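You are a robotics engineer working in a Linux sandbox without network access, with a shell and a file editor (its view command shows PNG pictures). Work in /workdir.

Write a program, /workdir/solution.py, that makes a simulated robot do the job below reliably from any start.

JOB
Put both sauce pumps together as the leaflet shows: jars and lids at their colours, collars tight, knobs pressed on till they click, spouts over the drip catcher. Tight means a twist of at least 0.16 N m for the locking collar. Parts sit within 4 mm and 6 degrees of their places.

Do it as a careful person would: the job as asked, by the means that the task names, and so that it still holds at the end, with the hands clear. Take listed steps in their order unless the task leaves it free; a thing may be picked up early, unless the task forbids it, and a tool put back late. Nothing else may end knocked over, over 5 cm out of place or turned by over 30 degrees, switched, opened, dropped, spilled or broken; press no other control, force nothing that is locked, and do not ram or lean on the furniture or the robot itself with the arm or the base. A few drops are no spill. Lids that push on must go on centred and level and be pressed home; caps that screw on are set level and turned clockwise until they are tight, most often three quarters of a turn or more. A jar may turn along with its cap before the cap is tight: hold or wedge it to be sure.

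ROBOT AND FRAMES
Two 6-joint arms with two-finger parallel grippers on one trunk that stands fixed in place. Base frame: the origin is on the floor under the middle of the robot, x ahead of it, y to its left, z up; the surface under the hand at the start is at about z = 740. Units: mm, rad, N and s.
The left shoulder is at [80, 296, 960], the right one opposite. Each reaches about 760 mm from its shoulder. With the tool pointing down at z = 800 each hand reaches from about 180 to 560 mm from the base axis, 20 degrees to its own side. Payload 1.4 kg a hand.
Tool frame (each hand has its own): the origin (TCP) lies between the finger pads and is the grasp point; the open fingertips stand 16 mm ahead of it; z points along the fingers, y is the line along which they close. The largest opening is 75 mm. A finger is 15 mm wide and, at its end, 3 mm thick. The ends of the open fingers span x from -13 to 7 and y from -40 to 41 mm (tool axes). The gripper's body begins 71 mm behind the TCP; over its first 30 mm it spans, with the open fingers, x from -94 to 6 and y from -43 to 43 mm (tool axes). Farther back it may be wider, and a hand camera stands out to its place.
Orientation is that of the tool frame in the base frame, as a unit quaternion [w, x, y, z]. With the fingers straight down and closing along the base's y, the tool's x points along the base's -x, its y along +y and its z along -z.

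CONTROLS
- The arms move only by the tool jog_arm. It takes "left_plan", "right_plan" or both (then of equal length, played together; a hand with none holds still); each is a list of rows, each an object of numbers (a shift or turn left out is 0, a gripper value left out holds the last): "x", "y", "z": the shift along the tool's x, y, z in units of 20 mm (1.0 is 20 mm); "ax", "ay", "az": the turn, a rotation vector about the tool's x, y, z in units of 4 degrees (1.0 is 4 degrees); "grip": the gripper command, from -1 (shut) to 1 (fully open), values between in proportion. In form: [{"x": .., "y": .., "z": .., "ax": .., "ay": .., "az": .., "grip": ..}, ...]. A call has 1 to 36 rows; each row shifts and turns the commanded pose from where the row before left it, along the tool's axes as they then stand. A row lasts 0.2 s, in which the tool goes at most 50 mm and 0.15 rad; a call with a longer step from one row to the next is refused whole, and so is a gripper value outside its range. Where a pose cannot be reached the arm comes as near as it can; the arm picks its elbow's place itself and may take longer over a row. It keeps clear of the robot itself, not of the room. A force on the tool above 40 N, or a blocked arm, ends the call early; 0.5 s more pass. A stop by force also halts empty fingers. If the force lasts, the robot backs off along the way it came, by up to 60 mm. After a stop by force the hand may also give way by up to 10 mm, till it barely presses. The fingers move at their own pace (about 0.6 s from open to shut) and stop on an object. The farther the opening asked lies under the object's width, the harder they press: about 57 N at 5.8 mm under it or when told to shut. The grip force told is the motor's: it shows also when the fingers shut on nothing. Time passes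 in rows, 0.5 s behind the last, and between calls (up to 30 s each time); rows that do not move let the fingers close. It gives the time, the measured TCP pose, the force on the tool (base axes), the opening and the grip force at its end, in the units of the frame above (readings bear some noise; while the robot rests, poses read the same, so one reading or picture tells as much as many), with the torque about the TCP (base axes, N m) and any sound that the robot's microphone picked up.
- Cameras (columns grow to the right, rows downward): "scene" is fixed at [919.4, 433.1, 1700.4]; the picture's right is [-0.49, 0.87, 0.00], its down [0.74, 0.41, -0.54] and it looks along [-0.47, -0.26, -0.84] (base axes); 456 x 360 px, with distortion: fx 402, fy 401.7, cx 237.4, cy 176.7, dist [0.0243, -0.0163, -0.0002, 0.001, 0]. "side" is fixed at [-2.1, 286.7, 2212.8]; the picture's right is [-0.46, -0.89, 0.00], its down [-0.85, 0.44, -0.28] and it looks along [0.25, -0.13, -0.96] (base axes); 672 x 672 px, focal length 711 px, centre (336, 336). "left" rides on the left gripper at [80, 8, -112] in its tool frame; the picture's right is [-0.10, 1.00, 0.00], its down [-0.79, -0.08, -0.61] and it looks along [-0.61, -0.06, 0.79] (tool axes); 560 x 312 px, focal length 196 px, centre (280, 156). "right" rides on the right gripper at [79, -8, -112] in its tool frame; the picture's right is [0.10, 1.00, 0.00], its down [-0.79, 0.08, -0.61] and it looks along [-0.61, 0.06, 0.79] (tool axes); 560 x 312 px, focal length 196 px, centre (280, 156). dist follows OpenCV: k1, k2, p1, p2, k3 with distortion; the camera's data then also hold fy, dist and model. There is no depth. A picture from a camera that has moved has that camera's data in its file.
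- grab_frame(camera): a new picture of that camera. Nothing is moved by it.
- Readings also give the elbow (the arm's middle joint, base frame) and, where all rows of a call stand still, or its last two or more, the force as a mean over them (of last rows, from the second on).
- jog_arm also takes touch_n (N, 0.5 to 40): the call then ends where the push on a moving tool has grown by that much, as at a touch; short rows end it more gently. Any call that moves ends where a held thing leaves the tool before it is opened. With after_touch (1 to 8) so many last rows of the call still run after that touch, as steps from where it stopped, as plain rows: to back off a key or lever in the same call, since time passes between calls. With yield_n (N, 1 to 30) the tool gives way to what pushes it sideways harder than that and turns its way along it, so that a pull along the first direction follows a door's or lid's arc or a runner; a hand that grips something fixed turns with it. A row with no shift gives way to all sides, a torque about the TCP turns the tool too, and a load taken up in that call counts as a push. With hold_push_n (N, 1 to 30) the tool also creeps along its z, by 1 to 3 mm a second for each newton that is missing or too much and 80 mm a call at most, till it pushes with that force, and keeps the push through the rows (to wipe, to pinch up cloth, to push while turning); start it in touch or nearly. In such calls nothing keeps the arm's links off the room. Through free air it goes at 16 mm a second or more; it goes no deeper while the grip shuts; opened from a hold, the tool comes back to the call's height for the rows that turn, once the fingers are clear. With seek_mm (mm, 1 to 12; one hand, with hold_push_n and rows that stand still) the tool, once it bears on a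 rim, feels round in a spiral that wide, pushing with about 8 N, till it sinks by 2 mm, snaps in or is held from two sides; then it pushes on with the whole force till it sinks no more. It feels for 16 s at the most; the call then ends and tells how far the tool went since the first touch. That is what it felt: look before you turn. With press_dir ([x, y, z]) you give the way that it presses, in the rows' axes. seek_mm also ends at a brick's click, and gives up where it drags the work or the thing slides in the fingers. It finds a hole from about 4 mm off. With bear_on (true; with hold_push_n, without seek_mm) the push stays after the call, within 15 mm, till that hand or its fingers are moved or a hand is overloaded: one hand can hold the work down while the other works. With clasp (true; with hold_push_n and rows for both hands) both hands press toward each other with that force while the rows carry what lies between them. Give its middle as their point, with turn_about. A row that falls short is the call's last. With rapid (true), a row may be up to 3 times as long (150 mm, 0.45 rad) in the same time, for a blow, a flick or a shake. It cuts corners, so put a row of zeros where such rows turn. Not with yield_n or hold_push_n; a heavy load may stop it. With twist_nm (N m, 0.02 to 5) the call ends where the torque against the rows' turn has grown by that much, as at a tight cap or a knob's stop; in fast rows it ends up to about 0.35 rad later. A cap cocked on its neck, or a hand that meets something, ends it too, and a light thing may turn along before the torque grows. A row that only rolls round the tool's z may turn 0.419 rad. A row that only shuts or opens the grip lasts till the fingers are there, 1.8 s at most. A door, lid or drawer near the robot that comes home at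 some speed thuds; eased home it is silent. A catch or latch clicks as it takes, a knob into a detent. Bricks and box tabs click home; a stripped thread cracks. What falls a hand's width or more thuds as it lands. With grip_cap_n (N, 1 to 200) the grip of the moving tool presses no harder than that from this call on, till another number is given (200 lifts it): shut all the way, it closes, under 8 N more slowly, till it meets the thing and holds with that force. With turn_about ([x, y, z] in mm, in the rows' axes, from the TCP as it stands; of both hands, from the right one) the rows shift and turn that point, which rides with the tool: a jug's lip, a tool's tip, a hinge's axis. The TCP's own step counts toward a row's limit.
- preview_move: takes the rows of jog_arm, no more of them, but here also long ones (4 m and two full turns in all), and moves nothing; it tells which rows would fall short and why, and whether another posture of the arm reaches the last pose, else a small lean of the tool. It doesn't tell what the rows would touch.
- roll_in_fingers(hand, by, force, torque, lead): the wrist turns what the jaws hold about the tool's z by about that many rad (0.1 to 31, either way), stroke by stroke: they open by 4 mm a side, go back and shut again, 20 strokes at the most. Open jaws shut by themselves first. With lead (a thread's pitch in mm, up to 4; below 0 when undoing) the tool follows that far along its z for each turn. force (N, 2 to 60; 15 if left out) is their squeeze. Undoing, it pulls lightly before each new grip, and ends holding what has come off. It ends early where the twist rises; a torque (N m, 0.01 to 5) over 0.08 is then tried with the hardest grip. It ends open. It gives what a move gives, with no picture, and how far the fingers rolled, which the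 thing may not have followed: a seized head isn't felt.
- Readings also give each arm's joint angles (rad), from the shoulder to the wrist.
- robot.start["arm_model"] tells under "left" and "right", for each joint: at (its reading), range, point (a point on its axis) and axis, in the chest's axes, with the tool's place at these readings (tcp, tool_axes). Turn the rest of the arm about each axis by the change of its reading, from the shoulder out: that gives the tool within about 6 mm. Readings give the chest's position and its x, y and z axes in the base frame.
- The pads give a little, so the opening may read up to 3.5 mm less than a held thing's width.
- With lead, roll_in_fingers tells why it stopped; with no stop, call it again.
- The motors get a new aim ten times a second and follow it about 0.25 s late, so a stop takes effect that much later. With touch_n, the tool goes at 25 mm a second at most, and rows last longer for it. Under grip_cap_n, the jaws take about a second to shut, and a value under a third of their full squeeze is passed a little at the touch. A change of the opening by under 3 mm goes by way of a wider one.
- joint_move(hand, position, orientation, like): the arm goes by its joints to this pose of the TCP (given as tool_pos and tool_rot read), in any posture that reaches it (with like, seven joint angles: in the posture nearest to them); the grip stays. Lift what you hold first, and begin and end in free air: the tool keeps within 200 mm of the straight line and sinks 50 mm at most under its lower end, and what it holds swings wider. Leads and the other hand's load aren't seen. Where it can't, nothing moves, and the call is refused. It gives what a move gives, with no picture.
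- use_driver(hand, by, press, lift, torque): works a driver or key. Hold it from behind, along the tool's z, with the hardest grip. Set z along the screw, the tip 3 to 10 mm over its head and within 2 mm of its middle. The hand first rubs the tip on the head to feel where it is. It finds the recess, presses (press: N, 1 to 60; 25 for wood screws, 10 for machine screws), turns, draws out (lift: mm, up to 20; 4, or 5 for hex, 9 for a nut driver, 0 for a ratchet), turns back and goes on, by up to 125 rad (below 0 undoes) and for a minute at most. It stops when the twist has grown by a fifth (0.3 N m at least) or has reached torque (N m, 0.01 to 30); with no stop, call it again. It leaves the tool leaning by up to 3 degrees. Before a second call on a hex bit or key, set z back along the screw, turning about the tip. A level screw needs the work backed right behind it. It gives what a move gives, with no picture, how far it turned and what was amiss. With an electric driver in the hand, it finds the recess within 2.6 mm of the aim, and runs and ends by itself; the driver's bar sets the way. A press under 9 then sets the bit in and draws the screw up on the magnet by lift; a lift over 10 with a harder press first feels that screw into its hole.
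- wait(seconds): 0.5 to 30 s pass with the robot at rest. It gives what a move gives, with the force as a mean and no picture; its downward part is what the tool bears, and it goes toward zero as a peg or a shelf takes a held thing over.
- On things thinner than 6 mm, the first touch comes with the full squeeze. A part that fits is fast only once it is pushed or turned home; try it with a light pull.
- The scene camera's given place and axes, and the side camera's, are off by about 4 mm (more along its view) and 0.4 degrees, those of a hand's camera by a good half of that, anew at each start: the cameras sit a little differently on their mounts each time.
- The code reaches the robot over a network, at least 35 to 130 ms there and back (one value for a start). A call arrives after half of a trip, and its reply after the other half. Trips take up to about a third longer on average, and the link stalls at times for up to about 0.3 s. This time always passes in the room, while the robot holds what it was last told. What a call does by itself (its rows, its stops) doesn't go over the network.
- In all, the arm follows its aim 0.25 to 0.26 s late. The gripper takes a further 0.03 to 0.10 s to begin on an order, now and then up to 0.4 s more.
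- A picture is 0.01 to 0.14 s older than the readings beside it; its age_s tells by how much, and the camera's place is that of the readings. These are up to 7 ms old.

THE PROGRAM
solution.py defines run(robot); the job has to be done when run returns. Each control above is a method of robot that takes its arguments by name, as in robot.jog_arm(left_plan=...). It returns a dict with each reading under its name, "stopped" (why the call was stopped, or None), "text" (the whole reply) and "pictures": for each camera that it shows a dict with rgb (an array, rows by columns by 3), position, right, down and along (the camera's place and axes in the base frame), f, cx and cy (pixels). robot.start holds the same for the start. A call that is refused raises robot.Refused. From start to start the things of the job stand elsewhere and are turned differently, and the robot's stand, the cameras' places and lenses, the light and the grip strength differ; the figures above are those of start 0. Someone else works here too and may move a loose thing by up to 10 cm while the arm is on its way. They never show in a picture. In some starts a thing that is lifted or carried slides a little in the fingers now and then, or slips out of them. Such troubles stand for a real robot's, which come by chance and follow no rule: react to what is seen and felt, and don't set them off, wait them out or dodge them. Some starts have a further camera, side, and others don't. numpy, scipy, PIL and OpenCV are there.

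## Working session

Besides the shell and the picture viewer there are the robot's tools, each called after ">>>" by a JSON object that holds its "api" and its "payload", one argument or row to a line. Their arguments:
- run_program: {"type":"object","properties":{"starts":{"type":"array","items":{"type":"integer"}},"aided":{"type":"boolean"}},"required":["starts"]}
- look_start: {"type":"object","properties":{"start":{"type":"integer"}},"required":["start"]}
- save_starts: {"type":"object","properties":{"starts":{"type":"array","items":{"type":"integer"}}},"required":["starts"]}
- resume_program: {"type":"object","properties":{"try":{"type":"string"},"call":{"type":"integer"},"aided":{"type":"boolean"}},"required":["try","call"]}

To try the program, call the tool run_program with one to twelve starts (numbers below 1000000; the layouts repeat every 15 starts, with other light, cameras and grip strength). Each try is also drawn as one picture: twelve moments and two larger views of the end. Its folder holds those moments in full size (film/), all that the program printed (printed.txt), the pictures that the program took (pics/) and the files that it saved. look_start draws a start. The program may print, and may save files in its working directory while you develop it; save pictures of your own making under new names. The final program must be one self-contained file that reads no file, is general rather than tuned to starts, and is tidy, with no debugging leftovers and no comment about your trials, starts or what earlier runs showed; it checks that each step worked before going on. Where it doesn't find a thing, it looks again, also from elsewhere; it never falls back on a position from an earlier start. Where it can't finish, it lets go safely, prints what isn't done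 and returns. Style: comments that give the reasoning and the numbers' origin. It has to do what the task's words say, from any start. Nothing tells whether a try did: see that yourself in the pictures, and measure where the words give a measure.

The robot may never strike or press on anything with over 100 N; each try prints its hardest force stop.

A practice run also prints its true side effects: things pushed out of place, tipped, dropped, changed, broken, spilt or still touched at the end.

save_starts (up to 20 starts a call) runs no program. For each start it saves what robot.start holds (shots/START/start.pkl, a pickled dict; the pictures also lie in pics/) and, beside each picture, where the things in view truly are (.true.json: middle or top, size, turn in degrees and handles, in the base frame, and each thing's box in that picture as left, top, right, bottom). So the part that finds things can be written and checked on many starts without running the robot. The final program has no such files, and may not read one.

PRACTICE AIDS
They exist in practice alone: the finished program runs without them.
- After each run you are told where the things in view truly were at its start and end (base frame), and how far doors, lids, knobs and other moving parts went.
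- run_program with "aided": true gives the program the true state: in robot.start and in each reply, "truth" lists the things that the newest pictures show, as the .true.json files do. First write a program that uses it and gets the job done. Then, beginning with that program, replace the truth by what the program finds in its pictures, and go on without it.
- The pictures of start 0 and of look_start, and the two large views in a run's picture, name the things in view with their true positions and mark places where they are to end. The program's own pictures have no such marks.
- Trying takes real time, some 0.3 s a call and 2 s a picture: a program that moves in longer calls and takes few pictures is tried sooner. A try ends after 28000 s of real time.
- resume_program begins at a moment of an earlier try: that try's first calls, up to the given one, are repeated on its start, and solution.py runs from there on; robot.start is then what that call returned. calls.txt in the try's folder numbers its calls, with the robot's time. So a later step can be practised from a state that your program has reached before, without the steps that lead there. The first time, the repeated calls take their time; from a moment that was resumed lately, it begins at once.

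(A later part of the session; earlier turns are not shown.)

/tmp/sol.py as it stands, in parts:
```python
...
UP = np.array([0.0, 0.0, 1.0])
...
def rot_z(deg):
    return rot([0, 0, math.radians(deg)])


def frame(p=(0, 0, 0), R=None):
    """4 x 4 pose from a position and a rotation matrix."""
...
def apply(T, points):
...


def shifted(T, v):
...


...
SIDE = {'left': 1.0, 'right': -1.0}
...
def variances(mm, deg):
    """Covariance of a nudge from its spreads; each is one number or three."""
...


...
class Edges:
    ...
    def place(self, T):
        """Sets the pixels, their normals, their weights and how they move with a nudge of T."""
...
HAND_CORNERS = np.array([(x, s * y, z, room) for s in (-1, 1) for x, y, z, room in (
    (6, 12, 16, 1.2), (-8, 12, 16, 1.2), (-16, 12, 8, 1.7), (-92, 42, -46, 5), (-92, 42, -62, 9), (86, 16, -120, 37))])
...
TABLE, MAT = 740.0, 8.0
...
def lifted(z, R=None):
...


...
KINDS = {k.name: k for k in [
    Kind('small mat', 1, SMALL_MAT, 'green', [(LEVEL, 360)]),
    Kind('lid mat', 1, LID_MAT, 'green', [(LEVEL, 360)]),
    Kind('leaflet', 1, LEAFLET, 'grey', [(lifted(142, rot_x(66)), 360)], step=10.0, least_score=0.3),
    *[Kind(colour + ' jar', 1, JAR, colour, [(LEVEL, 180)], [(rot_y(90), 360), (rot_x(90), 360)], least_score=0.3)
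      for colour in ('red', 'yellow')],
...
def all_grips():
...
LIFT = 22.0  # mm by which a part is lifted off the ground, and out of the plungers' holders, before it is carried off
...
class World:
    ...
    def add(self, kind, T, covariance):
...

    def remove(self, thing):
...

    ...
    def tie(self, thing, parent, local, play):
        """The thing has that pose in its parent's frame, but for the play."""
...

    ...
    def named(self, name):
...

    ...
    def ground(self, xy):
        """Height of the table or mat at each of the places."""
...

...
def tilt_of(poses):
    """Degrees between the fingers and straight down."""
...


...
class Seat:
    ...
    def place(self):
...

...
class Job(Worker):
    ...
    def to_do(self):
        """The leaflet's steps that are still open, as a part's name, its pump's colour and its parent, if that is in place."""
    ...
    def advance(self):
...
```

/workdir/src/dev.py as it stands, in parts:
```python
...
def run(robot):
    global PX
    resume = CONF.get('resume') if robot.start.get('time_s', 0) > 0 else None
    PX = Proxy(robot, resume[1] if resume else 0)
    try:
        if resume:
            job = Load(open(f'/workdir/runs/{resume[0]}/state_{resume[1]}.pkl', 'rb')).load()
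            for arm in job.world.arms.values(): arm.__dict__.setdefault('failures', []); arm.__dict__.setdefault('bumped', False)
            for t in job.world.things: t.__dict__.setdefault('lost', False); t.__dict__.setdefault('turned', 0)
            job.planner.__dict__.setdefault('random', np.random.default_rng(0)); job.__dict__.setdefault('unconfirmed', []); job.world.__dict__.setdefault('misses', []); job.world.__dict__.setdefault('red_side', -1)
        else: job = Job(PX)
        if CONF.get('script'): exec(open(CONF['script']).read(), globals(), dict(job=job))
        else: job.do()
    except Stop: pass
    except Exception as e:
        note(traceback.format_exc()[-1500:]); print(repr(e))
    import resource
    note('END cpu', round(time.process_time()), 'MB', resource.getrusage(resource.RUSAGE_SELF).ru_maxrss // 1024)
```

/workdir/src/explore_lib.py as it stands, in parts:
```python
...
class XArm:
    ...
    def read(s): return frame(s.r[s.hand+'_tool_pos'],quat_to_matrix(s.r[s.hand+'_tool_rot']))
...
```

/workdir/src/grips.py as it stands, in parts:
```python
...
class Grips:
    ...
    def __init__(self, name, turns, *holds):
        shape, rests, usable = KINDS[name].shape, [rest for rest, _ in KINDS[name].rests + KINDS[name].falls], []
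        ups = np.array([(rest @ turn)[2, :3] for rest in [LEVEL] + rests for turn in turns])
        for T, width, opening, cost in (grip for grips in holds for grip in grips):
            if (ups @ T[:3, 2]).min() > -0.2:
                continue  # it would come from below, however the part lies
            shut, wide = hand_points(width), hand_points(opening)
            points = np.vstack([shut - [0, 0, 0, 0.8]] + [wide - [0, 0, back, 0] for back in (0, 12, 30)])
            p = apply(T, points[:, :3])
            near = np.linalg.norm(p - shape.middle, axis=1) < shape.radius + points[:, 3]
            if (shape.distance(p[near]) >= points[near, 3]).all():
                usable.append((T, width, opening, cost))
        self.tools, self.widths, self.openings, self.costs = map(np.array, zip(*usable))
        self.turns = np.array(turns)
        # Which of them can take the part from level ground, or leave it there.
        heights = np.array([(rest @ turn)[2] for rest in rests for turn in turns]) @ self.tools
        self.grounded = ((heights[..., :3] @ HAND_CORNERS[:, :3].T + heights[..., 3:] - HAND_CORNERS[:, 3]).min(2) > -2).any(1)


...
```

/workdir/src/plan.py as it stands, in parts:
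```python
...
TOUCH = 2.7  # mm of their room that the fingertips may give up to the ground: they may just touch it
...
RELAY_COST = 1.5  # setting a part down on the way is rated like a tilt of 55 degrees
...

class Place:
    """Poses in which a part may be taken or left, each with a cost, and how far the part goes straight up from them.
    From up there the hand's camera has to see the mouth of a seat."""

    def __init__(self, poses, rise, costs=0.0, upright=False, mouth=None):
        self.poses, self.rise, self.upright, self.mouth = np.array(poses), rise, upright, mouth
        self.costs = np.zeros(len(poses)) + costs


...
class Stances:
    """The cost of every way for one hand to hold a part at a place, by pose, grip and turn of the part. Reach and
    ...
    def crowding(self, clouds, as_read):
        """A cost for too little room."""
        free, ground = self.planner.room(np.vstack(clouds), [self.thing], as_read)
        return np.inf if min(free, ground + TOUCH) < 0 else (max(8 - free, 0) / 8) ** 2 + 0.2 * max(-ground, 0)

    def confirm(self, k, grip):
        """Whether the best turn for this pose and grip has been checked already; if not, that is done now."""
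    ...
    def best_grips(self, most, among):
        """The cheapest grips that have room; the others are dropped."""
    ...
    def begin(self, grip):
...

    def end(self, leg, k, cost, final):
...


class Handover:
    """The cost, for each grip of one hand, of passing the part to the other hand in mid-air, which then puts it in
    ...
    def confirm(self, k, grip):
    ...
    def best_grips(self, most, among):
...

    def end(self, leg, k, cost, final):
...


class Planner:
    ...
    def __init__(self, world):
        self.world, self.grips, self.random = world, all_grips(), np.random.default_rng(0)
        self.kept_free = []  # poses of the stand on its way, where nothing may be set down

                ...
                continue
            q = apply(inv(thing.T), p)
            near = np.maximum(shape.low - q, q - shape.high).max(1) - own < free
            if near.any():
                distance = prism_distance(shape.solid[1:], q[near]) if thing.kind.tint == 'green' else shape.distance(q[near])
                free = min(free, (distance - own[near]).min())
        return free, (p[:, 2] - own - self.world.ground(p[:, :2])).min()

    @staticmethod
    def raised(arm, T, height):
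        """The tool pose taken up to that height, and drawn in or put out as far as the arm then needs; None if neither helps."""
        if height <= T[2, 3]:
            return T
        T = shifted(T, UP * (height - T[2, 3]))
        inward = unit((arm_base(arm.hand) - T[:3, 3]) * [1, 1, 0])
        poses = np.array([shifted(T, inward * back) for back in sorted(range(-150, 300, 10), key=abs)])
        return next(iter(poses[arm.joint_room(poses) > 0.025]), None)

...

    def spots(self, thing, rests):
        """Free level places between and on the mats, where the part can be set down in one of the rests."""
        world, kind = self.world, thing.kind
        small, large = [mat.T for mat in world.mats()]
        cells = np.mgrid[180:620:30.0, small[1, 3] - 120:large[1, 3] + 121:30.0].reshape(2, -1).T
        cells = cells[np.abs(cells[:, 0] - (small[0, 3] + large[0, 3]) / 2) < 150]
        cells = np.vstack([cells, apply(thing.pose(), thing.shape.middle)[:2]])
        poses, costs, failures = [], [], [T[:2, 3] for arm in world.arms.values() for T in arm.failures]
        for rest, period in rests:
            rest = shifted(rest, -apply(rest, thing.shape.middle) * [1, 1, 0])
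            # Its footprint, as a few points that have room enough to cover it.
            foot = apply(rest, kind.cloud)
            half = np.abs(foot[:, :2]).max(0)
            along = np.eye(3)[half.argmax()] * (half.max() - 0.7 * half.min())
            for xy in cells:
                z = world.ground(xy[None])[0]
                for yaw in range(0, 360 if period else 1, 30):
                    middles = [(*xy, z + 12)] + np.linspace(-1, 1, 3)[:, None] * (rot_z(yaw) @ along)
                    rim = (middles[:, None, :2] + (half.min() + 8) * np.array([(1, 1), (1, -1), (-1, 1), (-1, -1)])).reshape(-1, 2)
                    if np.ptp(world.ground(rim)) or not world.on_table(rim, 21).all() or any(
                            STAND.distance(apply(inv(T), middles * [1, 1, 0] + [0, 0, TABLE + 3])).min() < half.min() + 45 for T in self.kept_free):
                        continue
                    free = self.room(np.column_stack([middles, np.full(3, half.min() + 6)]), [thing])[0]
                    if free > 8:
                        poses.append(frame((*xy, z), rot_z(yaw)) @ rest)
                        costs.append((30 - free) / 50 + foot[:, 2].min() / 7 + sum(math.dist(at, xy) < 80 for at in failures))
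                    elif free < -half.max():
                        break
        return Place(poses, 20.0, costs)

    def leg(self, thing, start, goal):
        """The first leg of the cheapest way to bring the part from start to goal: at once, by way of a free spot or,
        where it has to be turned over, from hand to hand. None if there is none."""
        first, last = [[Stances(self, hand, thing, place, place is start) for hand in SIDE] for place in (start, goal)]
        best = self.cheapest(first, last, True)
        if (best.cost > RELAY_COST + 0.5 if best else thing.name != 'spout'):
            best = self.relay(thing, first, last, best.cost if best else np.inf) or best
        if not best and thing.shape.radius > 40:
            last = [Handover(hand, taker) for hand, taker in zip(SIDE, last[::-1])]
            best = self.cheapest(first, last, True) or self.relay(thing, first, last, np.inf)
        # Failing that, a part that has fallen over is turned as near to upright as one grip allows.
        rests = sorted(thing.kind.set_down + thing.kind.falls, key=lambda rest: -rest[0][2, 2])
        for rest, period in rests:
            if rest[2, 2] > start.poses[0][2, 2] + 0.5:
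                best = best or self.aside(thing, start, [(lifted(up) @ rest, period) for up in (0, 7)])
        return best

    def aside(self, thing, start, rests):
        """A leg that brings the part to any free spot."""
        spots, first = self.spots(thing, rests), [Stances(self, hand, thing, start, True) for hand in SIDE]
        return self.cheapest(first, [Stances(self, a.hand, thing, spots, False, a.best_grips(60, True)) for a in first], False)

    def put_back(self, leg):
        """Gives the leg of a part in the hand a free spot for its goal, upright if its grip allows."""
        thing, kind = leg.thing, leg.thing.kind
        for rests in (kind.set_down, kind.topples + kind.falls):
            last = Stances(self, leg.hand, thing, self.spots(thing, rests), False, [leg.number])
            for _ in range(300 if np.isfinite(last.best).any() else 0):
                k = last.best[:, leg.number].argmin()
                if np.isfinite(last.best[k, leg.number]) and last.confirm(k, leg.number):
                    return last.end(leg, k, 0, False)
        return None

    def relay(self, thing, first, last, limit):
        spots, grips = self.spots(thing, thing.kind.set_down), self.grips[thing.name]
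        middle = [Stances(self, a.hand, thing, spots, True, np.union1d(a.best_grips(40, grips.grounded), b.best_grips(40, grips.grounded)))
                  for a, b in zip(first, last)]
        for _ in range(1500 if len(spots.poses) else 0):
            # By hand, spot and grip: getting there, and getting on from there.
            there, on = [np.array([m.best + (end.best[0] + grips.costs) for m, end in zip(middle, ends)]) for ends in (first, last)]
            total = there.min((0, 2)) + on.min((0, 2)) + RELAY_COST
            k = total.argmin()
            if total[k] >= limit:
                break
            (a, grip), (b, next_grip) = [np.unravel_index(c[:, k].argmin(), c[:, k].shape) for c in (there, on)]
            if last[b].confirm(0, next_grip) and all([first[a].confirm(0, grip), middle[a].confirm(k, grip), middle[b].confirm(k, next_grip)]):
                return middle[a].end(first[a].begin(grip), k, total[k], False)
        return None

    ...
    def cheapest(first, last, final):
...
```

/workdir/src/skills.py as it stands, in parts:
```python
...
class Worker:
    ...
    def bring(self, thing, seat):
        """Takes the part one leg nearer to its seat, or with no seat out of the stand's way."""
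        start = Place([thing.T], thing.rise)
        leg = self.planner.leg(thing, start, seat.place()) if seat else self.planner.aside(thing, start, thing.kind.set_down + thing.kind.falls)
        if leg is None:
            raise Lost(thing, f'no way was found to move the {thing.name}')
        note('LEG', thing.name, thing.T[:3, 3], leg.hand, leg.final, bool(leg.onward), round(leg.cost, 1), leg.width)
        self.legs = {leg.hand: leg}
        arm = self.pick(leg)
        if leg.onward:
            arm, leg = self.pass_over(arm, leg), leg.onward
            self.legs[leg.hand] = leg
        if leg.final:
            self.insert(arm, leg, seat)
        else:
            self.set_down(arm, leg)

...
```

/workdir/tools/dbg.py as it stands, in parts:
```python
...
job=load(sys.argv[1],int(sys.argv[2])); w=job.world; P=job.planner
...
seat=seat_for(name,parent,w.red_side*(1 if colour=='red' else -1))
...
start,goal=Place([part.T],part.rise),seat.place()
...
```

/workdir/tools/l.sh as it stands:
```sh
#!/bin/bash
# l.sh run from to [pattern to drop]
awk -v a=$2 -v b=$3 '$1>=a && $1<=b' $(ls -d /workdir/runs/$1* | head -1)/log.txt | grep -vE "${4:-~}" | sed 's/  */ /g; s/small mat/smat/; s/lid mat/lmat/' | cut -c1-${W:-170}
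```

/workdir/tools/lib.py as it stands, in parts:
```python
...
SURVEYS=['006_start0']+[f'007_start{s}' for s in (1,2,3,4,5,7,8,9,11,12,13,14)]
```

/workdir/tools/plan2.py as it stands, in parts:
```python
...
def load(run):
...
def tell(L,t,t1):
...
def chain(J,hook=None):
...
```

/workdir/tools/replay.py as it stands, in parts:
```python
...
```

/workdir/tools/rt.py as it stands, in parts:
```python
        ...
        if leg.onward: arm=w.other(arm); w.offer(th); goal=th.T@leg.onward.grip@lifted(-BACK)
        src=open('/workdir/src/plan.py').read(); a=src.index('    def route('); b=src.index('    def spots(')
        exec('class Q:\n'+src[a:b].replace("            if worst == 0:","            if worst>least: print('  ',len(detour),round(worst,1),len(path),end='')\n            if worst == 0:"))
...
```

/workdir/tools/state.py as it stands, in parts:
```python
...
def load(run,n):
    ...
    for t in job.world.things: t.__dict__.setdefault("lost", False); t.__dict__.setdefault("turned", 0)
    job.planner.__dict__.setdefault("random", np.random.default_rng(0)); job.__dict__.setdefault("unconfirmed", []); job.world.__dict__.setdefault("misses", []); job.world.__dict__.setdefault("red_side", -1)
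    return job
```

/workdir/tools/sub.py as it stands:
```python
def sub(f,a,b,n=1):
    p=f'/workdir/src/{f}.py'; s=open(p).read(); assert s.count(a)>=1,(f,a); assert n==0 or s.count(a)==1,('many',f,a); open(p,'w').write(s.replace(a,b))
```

```bash
cd /workdir/tools; python3 - <<'EOF'
from sub import sub
import re
s=open('/workdir/src/plan.py').read()
a=s.index("    def leg(self, thing, start, goal):"); b=s.index("    def put_back(self, leg):")
s=s[:a]+'''    def leg(self, thing, start, goal):
        """The first leg of the part's way to the goal, or with no goal to any free spot; None if there is none. Where
        the room that the hand likes to keep is not to be had, it makes do with less."""
        for self.slack in (0.0, 2.0, 4.0):
            leg = self.toward(thing, start, goal) if goal else self.aside(thing, start, thing.kind.set_down + thing.kind.falls)
            if leg:
                return leg
        return None

    def toward(self, thing, start, goal):
        """The cheapest way: at once, by way of a free spot or, where the part has to be turned over, from hand to hand."""
        kind, height = thing.kind, start.poses[0][2, 2]
        first, last = [[Stances(self, hand, thing, place, place is start) for hand in SIDE] for place in (start, goal)]
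        best = self.cheapest(first, last, True)
        if (best.cost > RELAY_COST + 0.5 if best else thing.name != 'spout'):
            best = self.relay(first, last, kind.set_down, best.cost if best else np.inf) or best
        if not best and thing.shape.radius > 40:
            last = [Handover(hand, taker) for hand, taker in zip(SIDE, last[::-1])]
            best = self.cheapest(first, last, True) or self.relay(first, last, kind.set_down)
        # Failing that, a part that has fallen over is turned as near to upright as one grip allows. The hand can only
        # lean far enough in some directions, so the part may first have to be swung round as it lies.
        rests = sorted(kind.set_down + kind.falls, key=lambda rest: -rest[0][2, 2])
        alike = [rest for rest in rests if abs(rest[0][2, 2] - height) < 0.5]
        for by_way_of in ([], alike):
            for rest in rests:
                if rest[0][2, 2] > height + 0.5:
                    best = best or self.aside(thing, start, raised_too([rest]), by_way_of)
        # Or it lies where the hand can only take it by a poor grip; any other spot is better.
        return best or (self.aside(thing, start, raised_too(alike)) if min(start.poses[0][0, 3] - 230, height - 0.5) < 0 else None)

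    def aside(self, thing, start, rests, by_way_of=()):
        """A leg that brings the part to any free spot in one of the rests, or first to one in one of the other rests."""
        first, grips = [Stances(self, hand, thing, start, True) for hand in SIDE], self.grips[thing.name]
        if by_way_of:
            spots, chosen = self.spots(thing, rests, 12), np.flatnonzero(grips.grounded(rests) & grips.grounded(by_way_of))
            return self.relay(first, [Stances(self, hand, thing, spots, False, chosen) for hand in SIDE], by_way_of, most=12)
        spots = self.spots(thing, rests, 40)
        return self.cheapest(first, [Stances(self, a.hand, thing, spots, False, a.best_grips(60, grips.grounded(rests))) for a in first], False)

'''+s[b:]
a=s.index("    def relay(self, thing, first, last, limit):"); b=s.index("    @staticmethod\n    def cheapest")
s=s[:a]+'''    def relay(self, first, last, rests, limit=np.inf, most=None):
        """The leg to the free spot that makes the whole way cheapest, if that costs less than the limit."""
        thing, grips = first[0].thing, first[0].grips
        spots, grounded = self.spots(thing, rests, most), grips.grounded(rests)
        middle = [Stances(self, a.hand, thing, spots, True, np.union1d(a.best_grips(40, grounded), b.best_grips(40, grounded)))
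                  for a, b in zip(first, last)]
        for _ in range(1500 if len(spots.poses) and last[0].best.size else 0):
            # By hand, spot and grip: getting there, and getting on from there.
            there, on = [np.array([m.best + (end.best.min(0) + grips.costs) for m, end in zip(middle, ends)]) for ends in (first, last)]
            total = there.min((0, 2)) + on.min((0, 2)) + RELAY_COST
            k = total.argmin()
            if total[k] >= limit:
                break
            (a, grip), (b, next_grip) = [np.unravel_index(c[:, k].argmin(), c[:, k].shape) for c in (there, on)]
            if last[b].confirm(last[b].best[:, next_grip].argmin(), next_grip) and all(
                    [first[a].confirm(0, grip), middle[a].confirm(k, grip), middle[b].confirm(k, next_grip)]):
                return middle[a].end(first[a].begin(grip), k, total[k], False)
        return None

'''+s[b:]
open('/workdir/src/plan.py','w').write(s)
sub('plan',"class Place:",'''def raised_too(rests):
    """The rests, and the same 7 mm up: from there a part may be let fall, and the hand has room to lean farther."""
    return [(lifted(up) @ rest, period) for rest, period in rests for up in (0, 7)]


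class Place:''')
sub('plan',"        return np.inf if min(free, ground + TOUCH) < 0 else","        return np.inf if min(free + self.planner.slack, ground + TOUCH) < 0 else")
sub('plan',"        self.kept_free = []  # poses","        self.slack = 0.0  # mm of the hand's room that may be given up\n        self.kept_free = []  # poses")
sub('plan','''    def spots(self, thing, rests):
        """Free level places between and on the mats, where the part can be set down in one of the rests."""''','''    def spots(self, thing, rests, most=None):
        """Free level places between and on the mats, where the part can be set down in one of the rests. With most,
        only so many of the places are tried for each rest, the roomiest ones first."""''')
sub('plan','''        poses, costs, failures = [], [], [T[:2, 3] for arm in world.arms.values() for T in arm.failures]
''','''        if most:
            room = [self.room(np.array([(*xy, TABLE + 20, 60)]), [thing])[0] + self.random.uniform(0, 25) for xy in cells]
            cells = cells[np.argsort(room)[::-1]]
        poses, costs, failures = [], [], [T[:2, 3] for arm in world.arms.values() for T in arm.failures]
''')
sub('plan','''            for xy in cells:
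                z = world.ground(xy[None])[0]
''','''            used = set()
            for xy in itertools.takewhile(lambda _: len(used) != most, cells):
                z = world.ground(xy[None])[0]
''')
sub('plan','''                    if free > 8:
''','''                    if free > 8:
                        used.add(tuple(xy))
''')
sub('grips','''        # Which of them can take the part from level ground, or leave it there.
        heights = np.array([(rest @ turn)[2] for rest in rests for turn in turns]) @ self.tools
        self.grounded = ((heights[..., :3] @ HAND_CORNERS[:, :3].T + heights[..., 3:] - HAND_CORNERS[:, 3]).min(2) > -2).any(1)
''','''
    def grounded(self, rests):
        """Which of them can take the part from level ground in one of the rests, or leave it there."""
        heights = np.array([(rest @ turn)[2] for rest, _ in rests for turn in self.turns]) @ self.tools
        return ((heights[..., :3] @ HAND_CORNERS[:, :3].T + heights[..., 3:] - HAND_CORNERS[:, 3]).min(2) > -2).any(1)
''')
sub('skills','''        start = Place([thing.T], thing.rise)
        leg = self.planner.leg(thing, start, seat.place()) if seat else self.planner.aside(thing, start, thing.kind.set_down + thing.kind.falls)
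''','''        leg = self.planner.leg(thing, Place([thing.T], thing.rise), seat and seat.place())
''')
sub('dev',"job.planner.__dict__.setdefault('random'","job.planner.__dict__.setdefault('slack', 0.0); job.planner.__dict__.setdefault('random'")
EOF
sed -i 's/job.planner.__dict__.setdefault("random"/job.planner.__dict__.setdefault("slack", 0.0); job.planner.__dict__.setdefault("random"/' state.py
(for a in "032_start28 675" "032_start16 462" "024_start1 154"; do python3 dbg.py $a | tail -1; done) & (for a in "032_start18 238" "032_start20 188" "024_start7 117"; do python3 dbg.py $a | tail -1; done); wait; cat plan2.py
```

```text
('right', False, False, np.float64(8.362365283630789), array([240. , -79.8, 748. ])) 3.4080076217651367
('left', False, False, np.float64(4.469957417249679), array([535.9, 385.2, 771.8])) 5.089798450469971
('left', True, False, np.float64(1.4886195182800293), array([454.7,  50.5, 833.8])) 3.717078447341919
('left', False, False, np.float64(6.040156172215939), array([532.2, 437.8, 759.5])) 8.18358302116394
"""offline chain of plans on the detected layouts"""
from replay import *
import lib
def load(run):
    R=Replay(run); J=Job(R); d=pickle.load(open(f'/workdir/view/det_{run}.pkl','rb'))
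    for n,T in d['things']:
        t=J.world.add(KINDS[n],T,variances(1,1))
        if n=='spout' and T[2,2]>.9: t.rise+=18
    J.world.red_side=-1; J.in_doubt=False
    return J
t0=time.time(); G=all_grips(); lib.all_grips=lambda:G
def tell(L,t,t1):
    A=t.T@L.first_turn@L.grip; B=L.goal@L.last_turn@L.grip
    return f"{L.hand[0].upper()}{tilt_of(A):.0f}/{tilt_of(B):.0f}"+(f"H{tilt_of(L.onward.goal@L.onward.last_turn@L.onward.grip):.0f}" if L.onward else '')+(f"w{L.width:.0f}" if t.name.split()[-1] in('jar','catcher','body') and L.width not in(53.4,29.6) else '')+(f"c{L.cost:.1f}" if L.cost>2.5 else '')+(f"[{time.time()-t1:.0f}s]" if time.time()-t1>4 else '')
def chain(J,hook=None):
    W,P,out=J.world,J.planner,[]
    def bring(t,seat):
        if hook: hook(t,seat)
        t1=time.time(); start=Place([t.T],t.rise); L=P.leg(t,start,seat.place()) if seat else P.aside(t,start,t.kind.set_down)
        if not out or not out[-1].startswith(t.name.split()[-1]): out.append(t.name.split()[-1]+':')
        if L is None: out[-1]+=f'NONE{t.T[:2,3].round()} '
        else: out[-1]+=tell(L,t,t1)+' '; L=L.onward or L
        if L is None and not seat: W.remove(t)
        elif L is None or L.final: W.tie(t,seat.parent,lifted(-seat.drop)@seat.local,variances(1,1))
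        else: t.T=L.goal; t.rise=LIFT
    def screw(c): c.tight=True; out.append('screw:%d'%(6*max(len(J.stroke(a,c.parent)) for a in W.arms.values())))
    def draw(goal):
        st=W.named('stand')[0]; L=P.leg(st,Place([st.T],0.),Place([goal],0.)); out.append(f'stand{st.T[:2,3].round()}->{goal[:2,3].round()}{bool(L and L.final)}'); st.T=goal
    J.bring,J.screw,J.draw_stand=bring,screw,draw
    for _ in range(70):
        if not J.to_do(): break
        try: J.advance()
        except Trouble as e:
            out.append(str(e)); n,c,p=J.to_do()[0]; J.in_doubt=False; W.add(KINDS[n],frame((400,-230,748)),variances(1,1))
    return ' '.join(out)
if __name__=='__main__':
    print({k:len(g.tools) for k,g in G.items()},round(time.time()-t0))
    for i in eval(sys.argv[1]):
        t0=time.time(); print(SURVEYS[i],chain(load(SURVEYS[i])),round(time.time()-t0),flush=True)Traceback (most recent call last):
  File "/workdir/tools/dbg.py", line 8, in <module>
    part=min([t for t in w.named(name) if not t.parent],key=lambda t:np.linalg.norm((t.T-parent.T@seat.local)[:2,3]))
ValueError: min() iterable argument is empty
Traceback (most recent call last):
  File "/workdir/tools/dbg.py", line 8, in <module>
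    part=min([t for t in w.named(name) if not t.parent],key=lambda t:np.linalg.norm((t.T-parent.T@seat.local)[:2,3]))
ValueError: min() iterable argument is empty
```

```bash
cd /workdir/tools; cat > topple.py <<'EOF'
from plan2 import *
rng=np.random.default_rng(int(sys.argv[2]) if len(sys.argv)>2 else 0)
for i in eval(sys.argv[1]):
    J=load(SURVEYS[i]); W=J.world; done=set(); t0=time.time()
    def hook(t,seat):
        k=t.kind
        if not seat or not k.falls or t.name in done or t.name=='yellow jar': return
        done.add(t.name); rest=k.falls[rng.integers(len(k.falls))][0]; goal=(seat.parent.T@seat.local)[:2,3]
        for _ in range(300):
            xy=t.T[:2,3]+rng.uniform(0,1)*(goal-t.T[:2,3])+rng.normal(0,40,2)
            T=frame((*xy,W.ground(xy[None])[0]),rot_z(rng.uniform(0,360)))@shifted(rest,-apply(rest,k.shape.middle)*[1,1,0])
            p=apply(T,k.cloud[::3])
            if np.ptp(W.ground(p[:,:2]))==0 and J.planner.room(np.column_stack([p,np.full(len(p),6)]),[t])[0]>0 and p[:,0].min()>190: break
        t.T=T; t.rise=LIFT; print('  ',t.name,apply(T,k.shape.middle)[:2].round(),'z',T[:3,2].round(1),end='')
    r=chain(J,hook); print()
    import re
    print(SURVEYS[i],' '.join(m for m in re.findall(r'(?:jar|body|plunger|collar|knob):.*?(?= \w+:|$)',r)),round(time.time()-t0),flush=True)
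EOF
(timeout 560 python3 topple.py "range(0,7)" > /tmp/a.txt 2>&1 & timeout 560 python3 topple.py "range(7,14)" 1 > /tmp/b.txt 2>&1; wait); cat /tmp/a.txt /tmp/b.txt | cut -c1-420
```

```text
   red jar [366. 440.] z [-0.8 -0.7  0. ]   body [512. 433.] z [-1.  -0.  -0.1]   plunger [570.  55.] z [ 1.  -0.2 -0.1]   collar [252. -68.] z [ 0.  0. -1.]
006_start0 jar:L33/57c3.6 L0/0 L8/8  body:L40/57c4.0 L0/0 L35/41w19c2.8  plunger:L28/20c10.2[24s] L41/41 L29/65c3.3  collar:L0/0[12s] L0/0[7s] L0/0[6s] L0/0[6s] L0/0[5s] L0/0[6s] L0/0[7s] L0/0[7s] L0/0[7s] L0/0[7s] L0/0[7s] L0/0[5s] L0/0[6s] L0/0[5s] L0/0[9s] L0/0[9s] L0/0[7s] L0/0[5s] L0/0[5s] L0/0[6s] L0/0[8s] L0/0[6s] L0/0[5s] L0/0[6s] L0/0[7s] L0/0[6s] L0/0[7s] L0/0[7s] L0/0[5s] L0/0[6s] L0/0[7s] L0/0[6s] L0/0[5s
   red jar [349. 463.] z [-0.5  0.9  0. ]   body [588. 406.] z [-0.2 -1.  -0.1]   plunger [459. 129.] z [ 1.   0.2 -0.1]   collar [297. -42.] z [ 0.4 -0.9  0. ]
007_start8 jar:L41/49w2c5.1 L6/9  body:L55/49c4.3 L0/0 L27/32w19  plunger:L4/4c5.3[13s] R25/24 L45/49c3.0  collar:L10/10[10s] L10/10 L10/10 L10/10 L10/10 L10/10 L10/10 L10/10 L10/10 L10/10[4s] L10/10 L10/10 L10/10 L10/10 L10/10 L10/10 L10/10 L10/10 L10/10 L10/10 L10/10 L10/10 L10/10 L10/10 L10/10 L10/10 L10/10 L10/10 L10/10 L10/10 L10/10 L10/10 L10/10 L10/10 L10/10 L10/10 L10/10 L10/10 L10/10 L10/10 L10/10 L10/10 L10
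```

```bash
cd /workdir/tools; python3 - <<'EOF'
from sub import sub
sub('plan','''    """The rests, and the same 7 mm up: from there a part may be let fall, and the hand has room to lean farther."""
    return [(lifted(up) @ rest, period) for rest, period in rests for up in (0, 7)]''','''    """The rests, and the same a little higher: from there a part may be let fall, and the hand has room to lean farther."""
    return [(lifted(up) @ rest, period) for rest, period in rests for up in (0, 7, 14)]''')
sub('plan',"if min(start.poses[0][0, 3] - 230, height - 0.5) < 0 else None)","if start.poses[0][0, 3] < 215 else None)")
sub('plan',"        # Or it lies where the hand can only take it by a poor grip; any other spot is better.","        # Or it lies so near the robot that the hand can only take it by a poor grip; any other spot is better.")
EOF
cat > topple.py <<'EOF'
from plan2 import *
rng=np.random.default_rng(int(sys.argv[2]) if len(sys.argv)>2 else 0)
names=sys.argv[3].split(',') if len(sys.argv)>3 else ['red jar','body','plunger','collar','knob']
class Done(Exception): pass
for i in eval(sys.argv[1]):
    J=load(SURVEYS[i]); W=J.world; P=J.planner; done=set(); t0=time.time()
    def bring(t,seat):
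        k=t.kind
        if not seat: return W.remove(t)
        if t.name in names and t.name not in done:
            done.add(t.name); rest=k.falls[rng.integers(len(k.falls))][0]; goal=(seat.parent.T@seat.local)[:2,3]
            for _ in range(300):
                xy=t.T[:2,3]+rng.uniform(0,1)*(goal-t.T[:2,3])+rng.normal(0,40,2)
                T=frame((*xy,W.ground(xy[None])[0]),rot_z(rng.uniform(0,360)))@shifted(rest,-apply(rest,k.shape.middle)*[1,1,0])
                p=apply(T,k.cloud[::3])
                if np.ptp(W.ground(p[:,:2]))==0 and J.planner.room(np.column_stack([p,np.full(len(p),6)]),[t])[0]>0 and p[:,0].min()>190: break
            t.T=T; t.rise=LIFT; out=f'{SURVEYS[i]} {t.name} {apply(T,k.shape.middle)[:2].round()} z {T[:3,2].round(1)}: '
            for _ in range(6):
                t1=time.time(); L=P.leg(t,Place([t.T],t.rise),seat.place())
                if L is None: out+='NONE[%d]'%(time.time()-t1); break
                out+=tell(L,t,t1); L=L.onward or L
                if L.final: out+=' ok'; break
                low=apply(L.goal,k.cloud)[:,2].min()-W.ground(apply(L.goal,k.shape.middle)[None,:2])[0]
                t.T=shifted(L.goal,-UP*low); out+=f'>{180-tilt_of(t.T):.0f}^{low:.0f} '
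            print(out,flush=True)
        W.tie(t,seat.parent,lifted(-seat.drop)@seat.local,variances(1,1))
    J.bring=bring; J.screw=lambda c:setattr(c,'tight',True); J.draw_stand=lambda goal:setattr(W.named('stand')[0],'T',goal)
    for _ in range(50):
        if not J.to_do(): break
        try: J.advance()
        except Trouble as e: n,c,p=J.to_do()[0]; J.in_doubt=False; W.add(KINDS[n],frame((400,-230,748)),variances(1,1))
EOF
(timeout 400 python3 topple.py "range(0,7)" > /tmp/a.txt 2>&1 & timeout 400 python3 topple.py "range(7,14)" 1 > /tmp/b.txt 2>&1; wait); cat /tmp/a.txt /tmp/b.txt | cut -c1-220
```

```text
006_start0 red jar [366. 440.] z [-0.8 -0.7  0. ]: L33/57c3.6>0^-0 L0/0 ok
006_start0 body [512. 433.] z [-1.  -0.  -0.1]: L40/57c4.0>0^-0 L0/0 ok
006_start0 plunger [570.  55.] z [ 1.  -0.2 -0.1]: L28/20c10.2[20s]>94^0 L37/57c3.2 ok
006_start0 collar [252. -68.] z [ 0.  0. -1.]: NONE[18]
006_start0 knob [409. -92.] z [-0.9 -0.3  0. ]: L34/57c3.9 ok
007_start1 red jar [427. 499.] z [0.7 0.7 0. ]: L0/0c3.6[5s]>90^0 L41/49 ok
007_start1 body [583. 482.] z [ 0.7  0.7 -0.1]: L28/28w19c6.2[4s]>98^0 L33/65c4.3>0^-0 L0/0 ok
007_start1 plunger [578.  68.] z [-0.5 -0.9 -0.1]: R37/57c5.1>0^-0 L8/8 ok
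007_start1 collar [ 370. -130.] z [0.5 0.9 0. ]: L13/13c5.7>90^0 L50/41c4.0>0^14 L0/0 ok
007_start1 knob [ 495. -121.] z [0.8 0.5 0.4]: R9/66c2.8 ok
007_start2 red jar [357. 488.] z [ 0.4 -0.9  0. ]: L49/41 ok
007_start2 body [605. 417.] z [ 0.  -1.  -0.1]: L44/65w19c5.3>0^-0 L0/0 ok
007_start2 plunger [494.  71.] z [ 0.  -1.  -0.1]: L41/37c10.7[14s]>94^0 L29/65c3.3 ok
007_start2 collar [ 313. -130.] z [-0.5  0.9  0. ]: L50/41c4.0>0^14 L0/0 ok
007_start2 knob [ 379. -114.] z [-0.9 -0.3  0. ]: L34/57 ok
007_start3 red jar [356. 449.] z [0.3 1.  0. ]: L25/65c4.6>0^-0 L0/0 ok
007_start3 body [514. 411.] z [ 0.6  0.8 -0.1]: L11/11c4.0[6s]>95^0 L46/49c2.7 ok
007_start3 plunger [534.   8.] z [-0.9 -0.4 -0.1]: L29/65c3.6 ok
007_start3 collar [ 347. -179.] z [ 0.2 -1.   0. ]: R50/41c5.4>0^14 R0/0>0^-0 L0/0 ok
007_start3 knob [369. -58.] z [ 1.  -0.1  0. ]: R26/65c3.0 ok
007_start4 red jar [413. 358.] z [ 0.7 -0.7  0. ]: L25/65c4.8>0^-0 L8/8 ok
007_start4 body [571. 110.] z [-0.5  0.8 -0.1]: L30/65c4.5>0^-0 L16/16 ok
007_start4 plunger [534. -24.] z [-0.6 -0.8 -0.1]: R37/57c3.2 ok
007_start4 collar [ 446. -230.] z [-0.8  0.6  0. ]: R50/41c4.0>0^14 R0/0c3.6>0^-0 L0/0 ok
007_start4 knob [ 492. -158.] z [-0.4 -0.8  0.4]: R33/33 ok
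007_start5 red jar [476. 367.] z [ 0.3 -1.   0. ]: L25/65c4.0>0^-0 L0/0 ok
007_start5 body [522. 347.] z [ 0.9  0.3 -0.1]: L17/17w19c5.5[6s]>98^0 L49/49w19c3.8 ok
007_start5 plunger [546. -30.] z [-0.9 -0.4 -0.1]: L37/57c3.8 ok
007_start5 collar [ 404. -164.] z [-0. -0. -1.]: NONE[11]
007_start5 knob [ 543. -105.] z [-0.9 -0.1  0.4]: L41/24 ok
007_start7 red jar [327. 439.] z [0.8 0.6 0. ]: L0/0c3.5[6s]>90^0 L41/49c3.5>0^-0 L0/0 ok
007_start7 body [361. 353.] z [ 1.  -0.1 -0.1]: L3/3c4.1[7s]>95^0 L46/49c3.8>0^-0 L0/0 ok
007_start7 plunger [488. -27.] z [-0.8  0.6 -0.1]: R4/20c7.1[10s]>94^0 L37/57c3.1 ok
007_start7 collar [ 427. -104.] z [-0.  0. -1.]: NONE[17]
007_start7 knob [ 352. -282.] z [0.9 0.2 0.4]: R25/41 ok
007_start8 red jar [349. 463.] z [-0.5  0.9  0. ]: L41/49w2c5.1 ok
007_start8 body [588. 406.] z [-0.2 -1.  -0.1]: L55/49c4.3>0^-0 L0/0 ok
007_start8 plunger [459. 129.] z [ 1.   0.2 -0.1]: L4/4c5.3[9s]>94^0 L45/49c3.0 ok
007_start8 collar [297. -42.] z [ 0.4 -0.9  0. ]: R50/41c4.6>0^14 R0/0>0^-0 L0/0 ok
007_start8 knob [ 420. -198.] z [ 0.6 -0.8  0. ]: R26/65c2.9 ok
007_start9 red jar [448. 360.] z [-0.9 -0.5  0. ]: L49/41c3.5>0^-0 L0/0 ok
007_start9 body [484. 434.] z [ 0.9  0.5 -0.1]: L8/8w19c5.7[6s]>98^0 L33/65c4.3>0^-0 L0/0 ok
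007_start9 plunger [509.  68.] z [-0.1 -1.  -0.1]: R37/57c3.9 ok
007_start9 collar [ 459. -134.] z [0.3 1.  0. ]: L50/41c4.1>0^14 L0/0 ok
007_start9 knob [404. -44.] z [-1. -0.  0.]: L26/65c2.7 ok
007_start11 red jar [393. 510.] z [1.  0.3 0. ]: L8/8c3.6[6s]>90^0 L49/41 ok
007_start11 body [493. 538.] z [ 0.8  0.6 -0.1]: L36/36c6.3[10s]>95^0 L46/49c3.7 ok
007_start11 plunger [549. 138.] z [-0.7 -0.7 -0.1]: L12/12c5.7[6s]>94^0 L45/49c3.0 ok
007_start11 collar [ 341. -118.] z [ 0.  0. -1.]: NONE[14]
007_start11 knob [498.  54.] z [ 0.  0. -1.]: R49/42c5.3>90^14 R26/66c2.6 ok
007_start12 red jar [544. 371.] z [-0.9 -0.5  0. ]: L41/49c3.5>0^-0 L0/0 ok
007_start12 body [542. 386.] z [-0.9 -0.4 -0.1]: L49/49w19c4.9>0^-0 L16/16 ok
007_start12 plunger [545. 103.] z [-0.1  1.  -0.1]: NONE[21]
007_start12 collar [442.  -4.] z [-0.9  0.5  0. ]: L43/34c9.5>90^0 L50/41c4.0>0^14 L0/0 ok
007_start12 knob [ 404. -153.] z [0.7 0.7 0. ]: L42/49c3.0 ok
007_start13 red jar [307. 393.] z [-0.1  1.   0. ]: L33/57w2c6.6>0^-0 L0/0 ok
007_start13 body [371. 454.] z [ 0.5 -0.8 -0.1]: L32/65c4.2>0^-0 L0/0 ok
007_start13 plunger [398.  65.] z [ 0.2  1.  -0.1]: L35/65c5.9 ok
007_start13 collar [264. -62.] z [ 0. -0. -1.]: NONE[20]
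007_start13 knob [ 284. -201.] z [-0.  0. -1.]: L49/42c5.3>90^14 L34/57 ok
007_start14 red jar [347. 442.] z [0.3 1.  0. ]: NONE[21]
007_start14 body [411. 457.] z [ 0.8  0.6 -0.1]: L31/31w19c9.5[8s]>95^0 L46/49c3.8>0^-0 L0/0 ok
007_start14 plunger [430. 131.] z [ 0.3  0.9 -0.1]: L29/65c3.3 ok
007_start14 collar [282. -67.] z [ 0.8 -0.6  0. ]: L10/10c5.6>90^0 L50/41c4.0>0^14 L0/0 ok
007_start14 knob [328. -43.] z [-1.  -0.3  0. ]: L26/65c2.7 ok
Traceback (most recent call last):
  File "/workdir/tools/topple.py", line 6, in <module>
    J=load(SURVEYS[i]); W=J.world; P=J.planner; done=set(); t0=time.time()
           ~~~~~~~^^^
IndexError: list index out of range
```

```bash
cd /workdir/tools; sed -i 's/for up in (0, 7, 14)\]/for up in (0, 8, 17)]/' ../src/plan.py; python3 - <<'EOF'
s=open('topple.py').read()
s=s.replace("if L is None: out+='NONE[%d]'%(time.time()-t1); break","""if L is None:
                    st=[Stances(P,h,t,Place([t.T],t.rise),True) for h in SIDE]
                    out+='NONE[%d]'%(time.time()-t1)+str([(np.isfinite(a.best).sum(),len(a.best_grips(60,True))) for a in st])+str(W.named('stand')[0].T[:2,3]); break""")
s=s.replace("            for _ in range(6):","            for _ in range(6 if len(sys.argv)<5 or sys.argv[4] in out else 0):")
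open('topple.py','w').write(s)
EOF
(timeout 400 python3 topple.py "range(0,7)" 0 'red jar,body,plunger,collar,knob' '-1.]' > /tmp/a.txt 2>&1 & timeout 400 python3 topple.py "range(7,13)" 1 'red jar,body,plunger,collar,knob' '12 plunger' > /tmp/b.txt 2>&1;  timeout 400 python3 topple.py "range(7,13)" 1 'red jar,body,plunger,collar,knob' '14 red' >> /tmp/b.txt 2>&1; wait); cat /tmp/a.txt /tmp/b.txt | grep -v ': $' | cut -c1-220
```

```text
006_start0 collar [252. -68.] z [ 0.  0. -1.]: NONE[17][(np.int64(48), 40), (np.int64(48), 46)][342.21 135.05]
007_start5 collar [ 404. -164.] z [-0. -0. -1.]: NONE[12][(np.int64(24), 24), (np.int64(48), 48)][401.77 101.16]
007_start7 collar [ 427. -104.] z [-0.  0. -1.]: NONE[14][(np.int64(36), 36), (np.int64(48), 48)][300.9   66.37]
007_start12 plunger [545. 103.] z [-0.1  1.  -0.1]: NONE[19][(np.int64(226), 0), (np.int64(22), 0)][413.54 127.61]
007_start14 red jar [347. 442.] z [0.3 1.  0. ]: NONE[23][(np.int64(2), 0), (np.int64(0), 0)][305.54  88.84]
```

```bash
cd /workdir/tools; python3 - <<'EOF'
from state import *
g=all_grips()['collar']; k=KINDS['collar']
def low(rest):
    tools=rest@g.turns@g.tools[:,None]
    l=(tools[...,2,:3]@HAND_CORNERS[:,:3].T-HAND_CORNERS[:,3]).min(-1)+tools[...,2,3]
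    return l.max(1),tilt_of(tools)[np.arange(len(l)),l.argmax(1)]
a,ta=low(k.falls[0][0]); b,tb=low(k.falls[1][0])
for i in np.flatnonzero(a>-6):
    if b[i]>-40: print(i,round(ta[i]),round(a[i],1),round(tb[i]),round(b[i],1),g.costs[i])
EOF
```

```text
0 0 -0.4 90 -33.1 0.0
1 0 0.1 90 -33.1 0.2
2 0 2.1 90 -33.1 0.4
3 8 -1.5 90 -33.1 0.0
4 8 0.2 90 -33.1 0.2
5 8 0.7 90 -33.1 0.4
6 16 -2.4 90 -33.1 0.0
7 16 0.4 90 -33.1 0.2
8 16 -0.5 90 -33.1 0.4
9 25 -3.0 90 -33.1 0.0
10 25 0.7 90 -33.1 0.2
11 25 -1.6 90 -33.1 0.4
12 33 -3.5 58 -22.7 0.0
13 33 1.2 58 -29.1 0.2
14 33 -2.5 58 -19.7 0.4
117 41 -2.5 50 -25.7 0.0
119 41 0.7 50 -25.6 0.4
120 33 -2.5 90 -33.1 0.0
122 33 0.7 90 -33.1 0.4
123 25 -2.2 90 -33.1 0.0
124 25 -5.1 90 -33.1 0.2
125 25 0.9 90 -33.1 0.4
126 16 -1.8 90 -33.1 0.0
127 16 -3.6 90 -33.1 0.2
128 16 1.2 90 -33.1 0.4
129 8 -1.2 90 -33.1 0.0
130 8 -1.8 90 -33.1 0.2
131 8 1.6 90 -33.1 0.4
132 0 -0.4 90 -33.1 0.0
133 0 0.1 90 -33.1 0.2
134 0 2.1 90 -33.1 0.4
135 8 -1.5 90 -33.1 0.0
136 8 0.2 90 -33.1 0.2
137 8 0.7 90 -33.1 0.4
138 16 -2.4 90 -33.1 0.0
139 16 0.4 90 -33.1 0.2
140 16 -0.5 90 -33.1 0.4
141 25 -3.0 90 -33.1 0.0
142 25 0.7 90 -33.1 0.2
143 25 -1.6 90 -33.1 0.4
144 33 -3.5 58 -22.7 0.0
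145 33 1.2 58 -29.1 0.2
146 33 -2.5 58 -19.7 0.4
249 41 -2.5 50 -25.7 0.0
251 41 0.7 50 -25.6 0.4
252 33 -2.5 90 -33.1 0.0
254 33 0.7 90 -33.1 0.4
255 25 -2.2 90 -33.1 0.0
256 25 -5.1 90 -33.1 0.2
257 25 0.9 90 -33.1 0.4
258 16 -1.8 90 -33.1 0.0
259 16 -3.6 90 -33.1 0.2
260 16 1.2 90 -33.1 0.4
261 8 -1.2 90 -33.1 0.0
262 8 -1.8 90 -33.1 0.2
263 8 1.6 90 -33.1 0.4
```

```bash
cd /workdir/tools; sed -i 's/for up in (0, 8, 17)\]/for up in (0, 7, 14, 24)]/' ../src/plan.py; timeout 400 python3 topple.py "range(0,1)" 0 'red jar,body,plunger,collar,knob' '-1.]' | grep -v ': $'; cd ..; W=200 bash tools/l.sh 032_start20 236 275
```

```text
006_start0 collar [252. -68.] z [ 0.  0. -1.]: L0/0c7.5[8s]>180^0 L41/50c5.9>90^24 L10/10c5.6>90^0 L50/41c4.0>0^14 L0/0 ok
 236 358 fit lmat:0.53/132/s1.3 yellow lid:0.83/245/s0.5
 236 358 in hand [-0.5 -0.1 0.1][ 0.1 -0.2 0. ]
 238 361 fit smat:0.65/375/s1.4 stand:0.66/349/s2.0 body:0.54/61/s0.6 yellow jar:0.63/73/s0.8 yellow lid:0.74/245/s0.7
 240 363 fit smat:0.64/354/s1.0 stand:0.64/335/s0.6 body:0.52/66/s0.7 yellow jar:0.60/37/s0.3 yellow lid:0.74/245/s0.5
 241 364 over [0. 0.3 4.6]
 242 366 sank 13 [ 2.6 -0.1 9.1] [ 4.7 -3.1 2.7]
 243 374 circled [-2. -0.5 -4.1] [ 4.1 -4. -0.2]
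 244 375 sank 4 [ 0.2 -0.2 0.6] [ 1.4 -1.5 0.4]
 245 377 sank -4 [0.4 0.7 4. ] [ 0.8 -1.1 2.8]
 247 379 HEARD set()
 248 379 fit smat:0.65/381/s1.3 stand:0.69/371/s0.6 body:0.80/134/s0.8 yellow jar:0.49/9/s0.3! yellow lid:0.72/210/s1.3
 248 379 SITS 0.72 209.93 [-0.7 0.9 -0.4][ 0.2 -0.1 -0. ]
 248 379 MARK 7 cpu 47
 248 379 LEG ball [549.8 -40.8 747.1] right True False 1.80 13.80
 252 388 fit smat:0.48/146/s2.6 ball:0.46/48/s0.3
 252 388 change [-0. 0.8 0. ][-0. -0. 0.]
 253 390 at [-0.3 -1.3 0.2]
 254 390 fit smat:0.54/117/s1.3 ball:0.53/48/s0.5
 254 390 seen [-1.4 -0.7 -0.3]
 255 392 settled [-0.9 -0.3 -0.2]
 256 393 width 11.90 13.80 58.90
 258 394 fit smat:0.54/129/s1.4 ball:0.62/30/s0.6
 258 394 in hand [-1. -0.1 -0.1][ 0.1 0.1 -0. ]
 260 398 fit lmat:0.62/160/s1.8 stand:0.62/14/s0.4! body:0.62/126/s1.6 red jar:0.79/23/s1.1 red lid:0.59/199/s0.7 ball:0.59/29/s0.5
 262 400 fit lmat:0.55/167/s4.2 stand:0.72/50/s1.3 body:0.60/115/s0.7 red jar:0.66/46/s0.4 red lid:0.63/179/s1.5 ball:0.60/29/s0.1
 262 400 over [-0.2 -0.6 5.1]
 263 402 sank -4 [-0.8 -1. -2.8] [1.6 2.5 1. ]
 265 409 HEARD set()
 266 409 fit lmat:0.54/157/s2.2 stand:0.72/27/s0.3 body:0.10/125/s2.2! red jar:0.37/79/s0.8 red lid:0.17/194/s0.7!
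 266 409 GLINT 1.04 [129.1 -74.9 186.8]
 266 409 TROUBLE no ball shows in the barrel
 266 409 MARK 7 cpu 48
```

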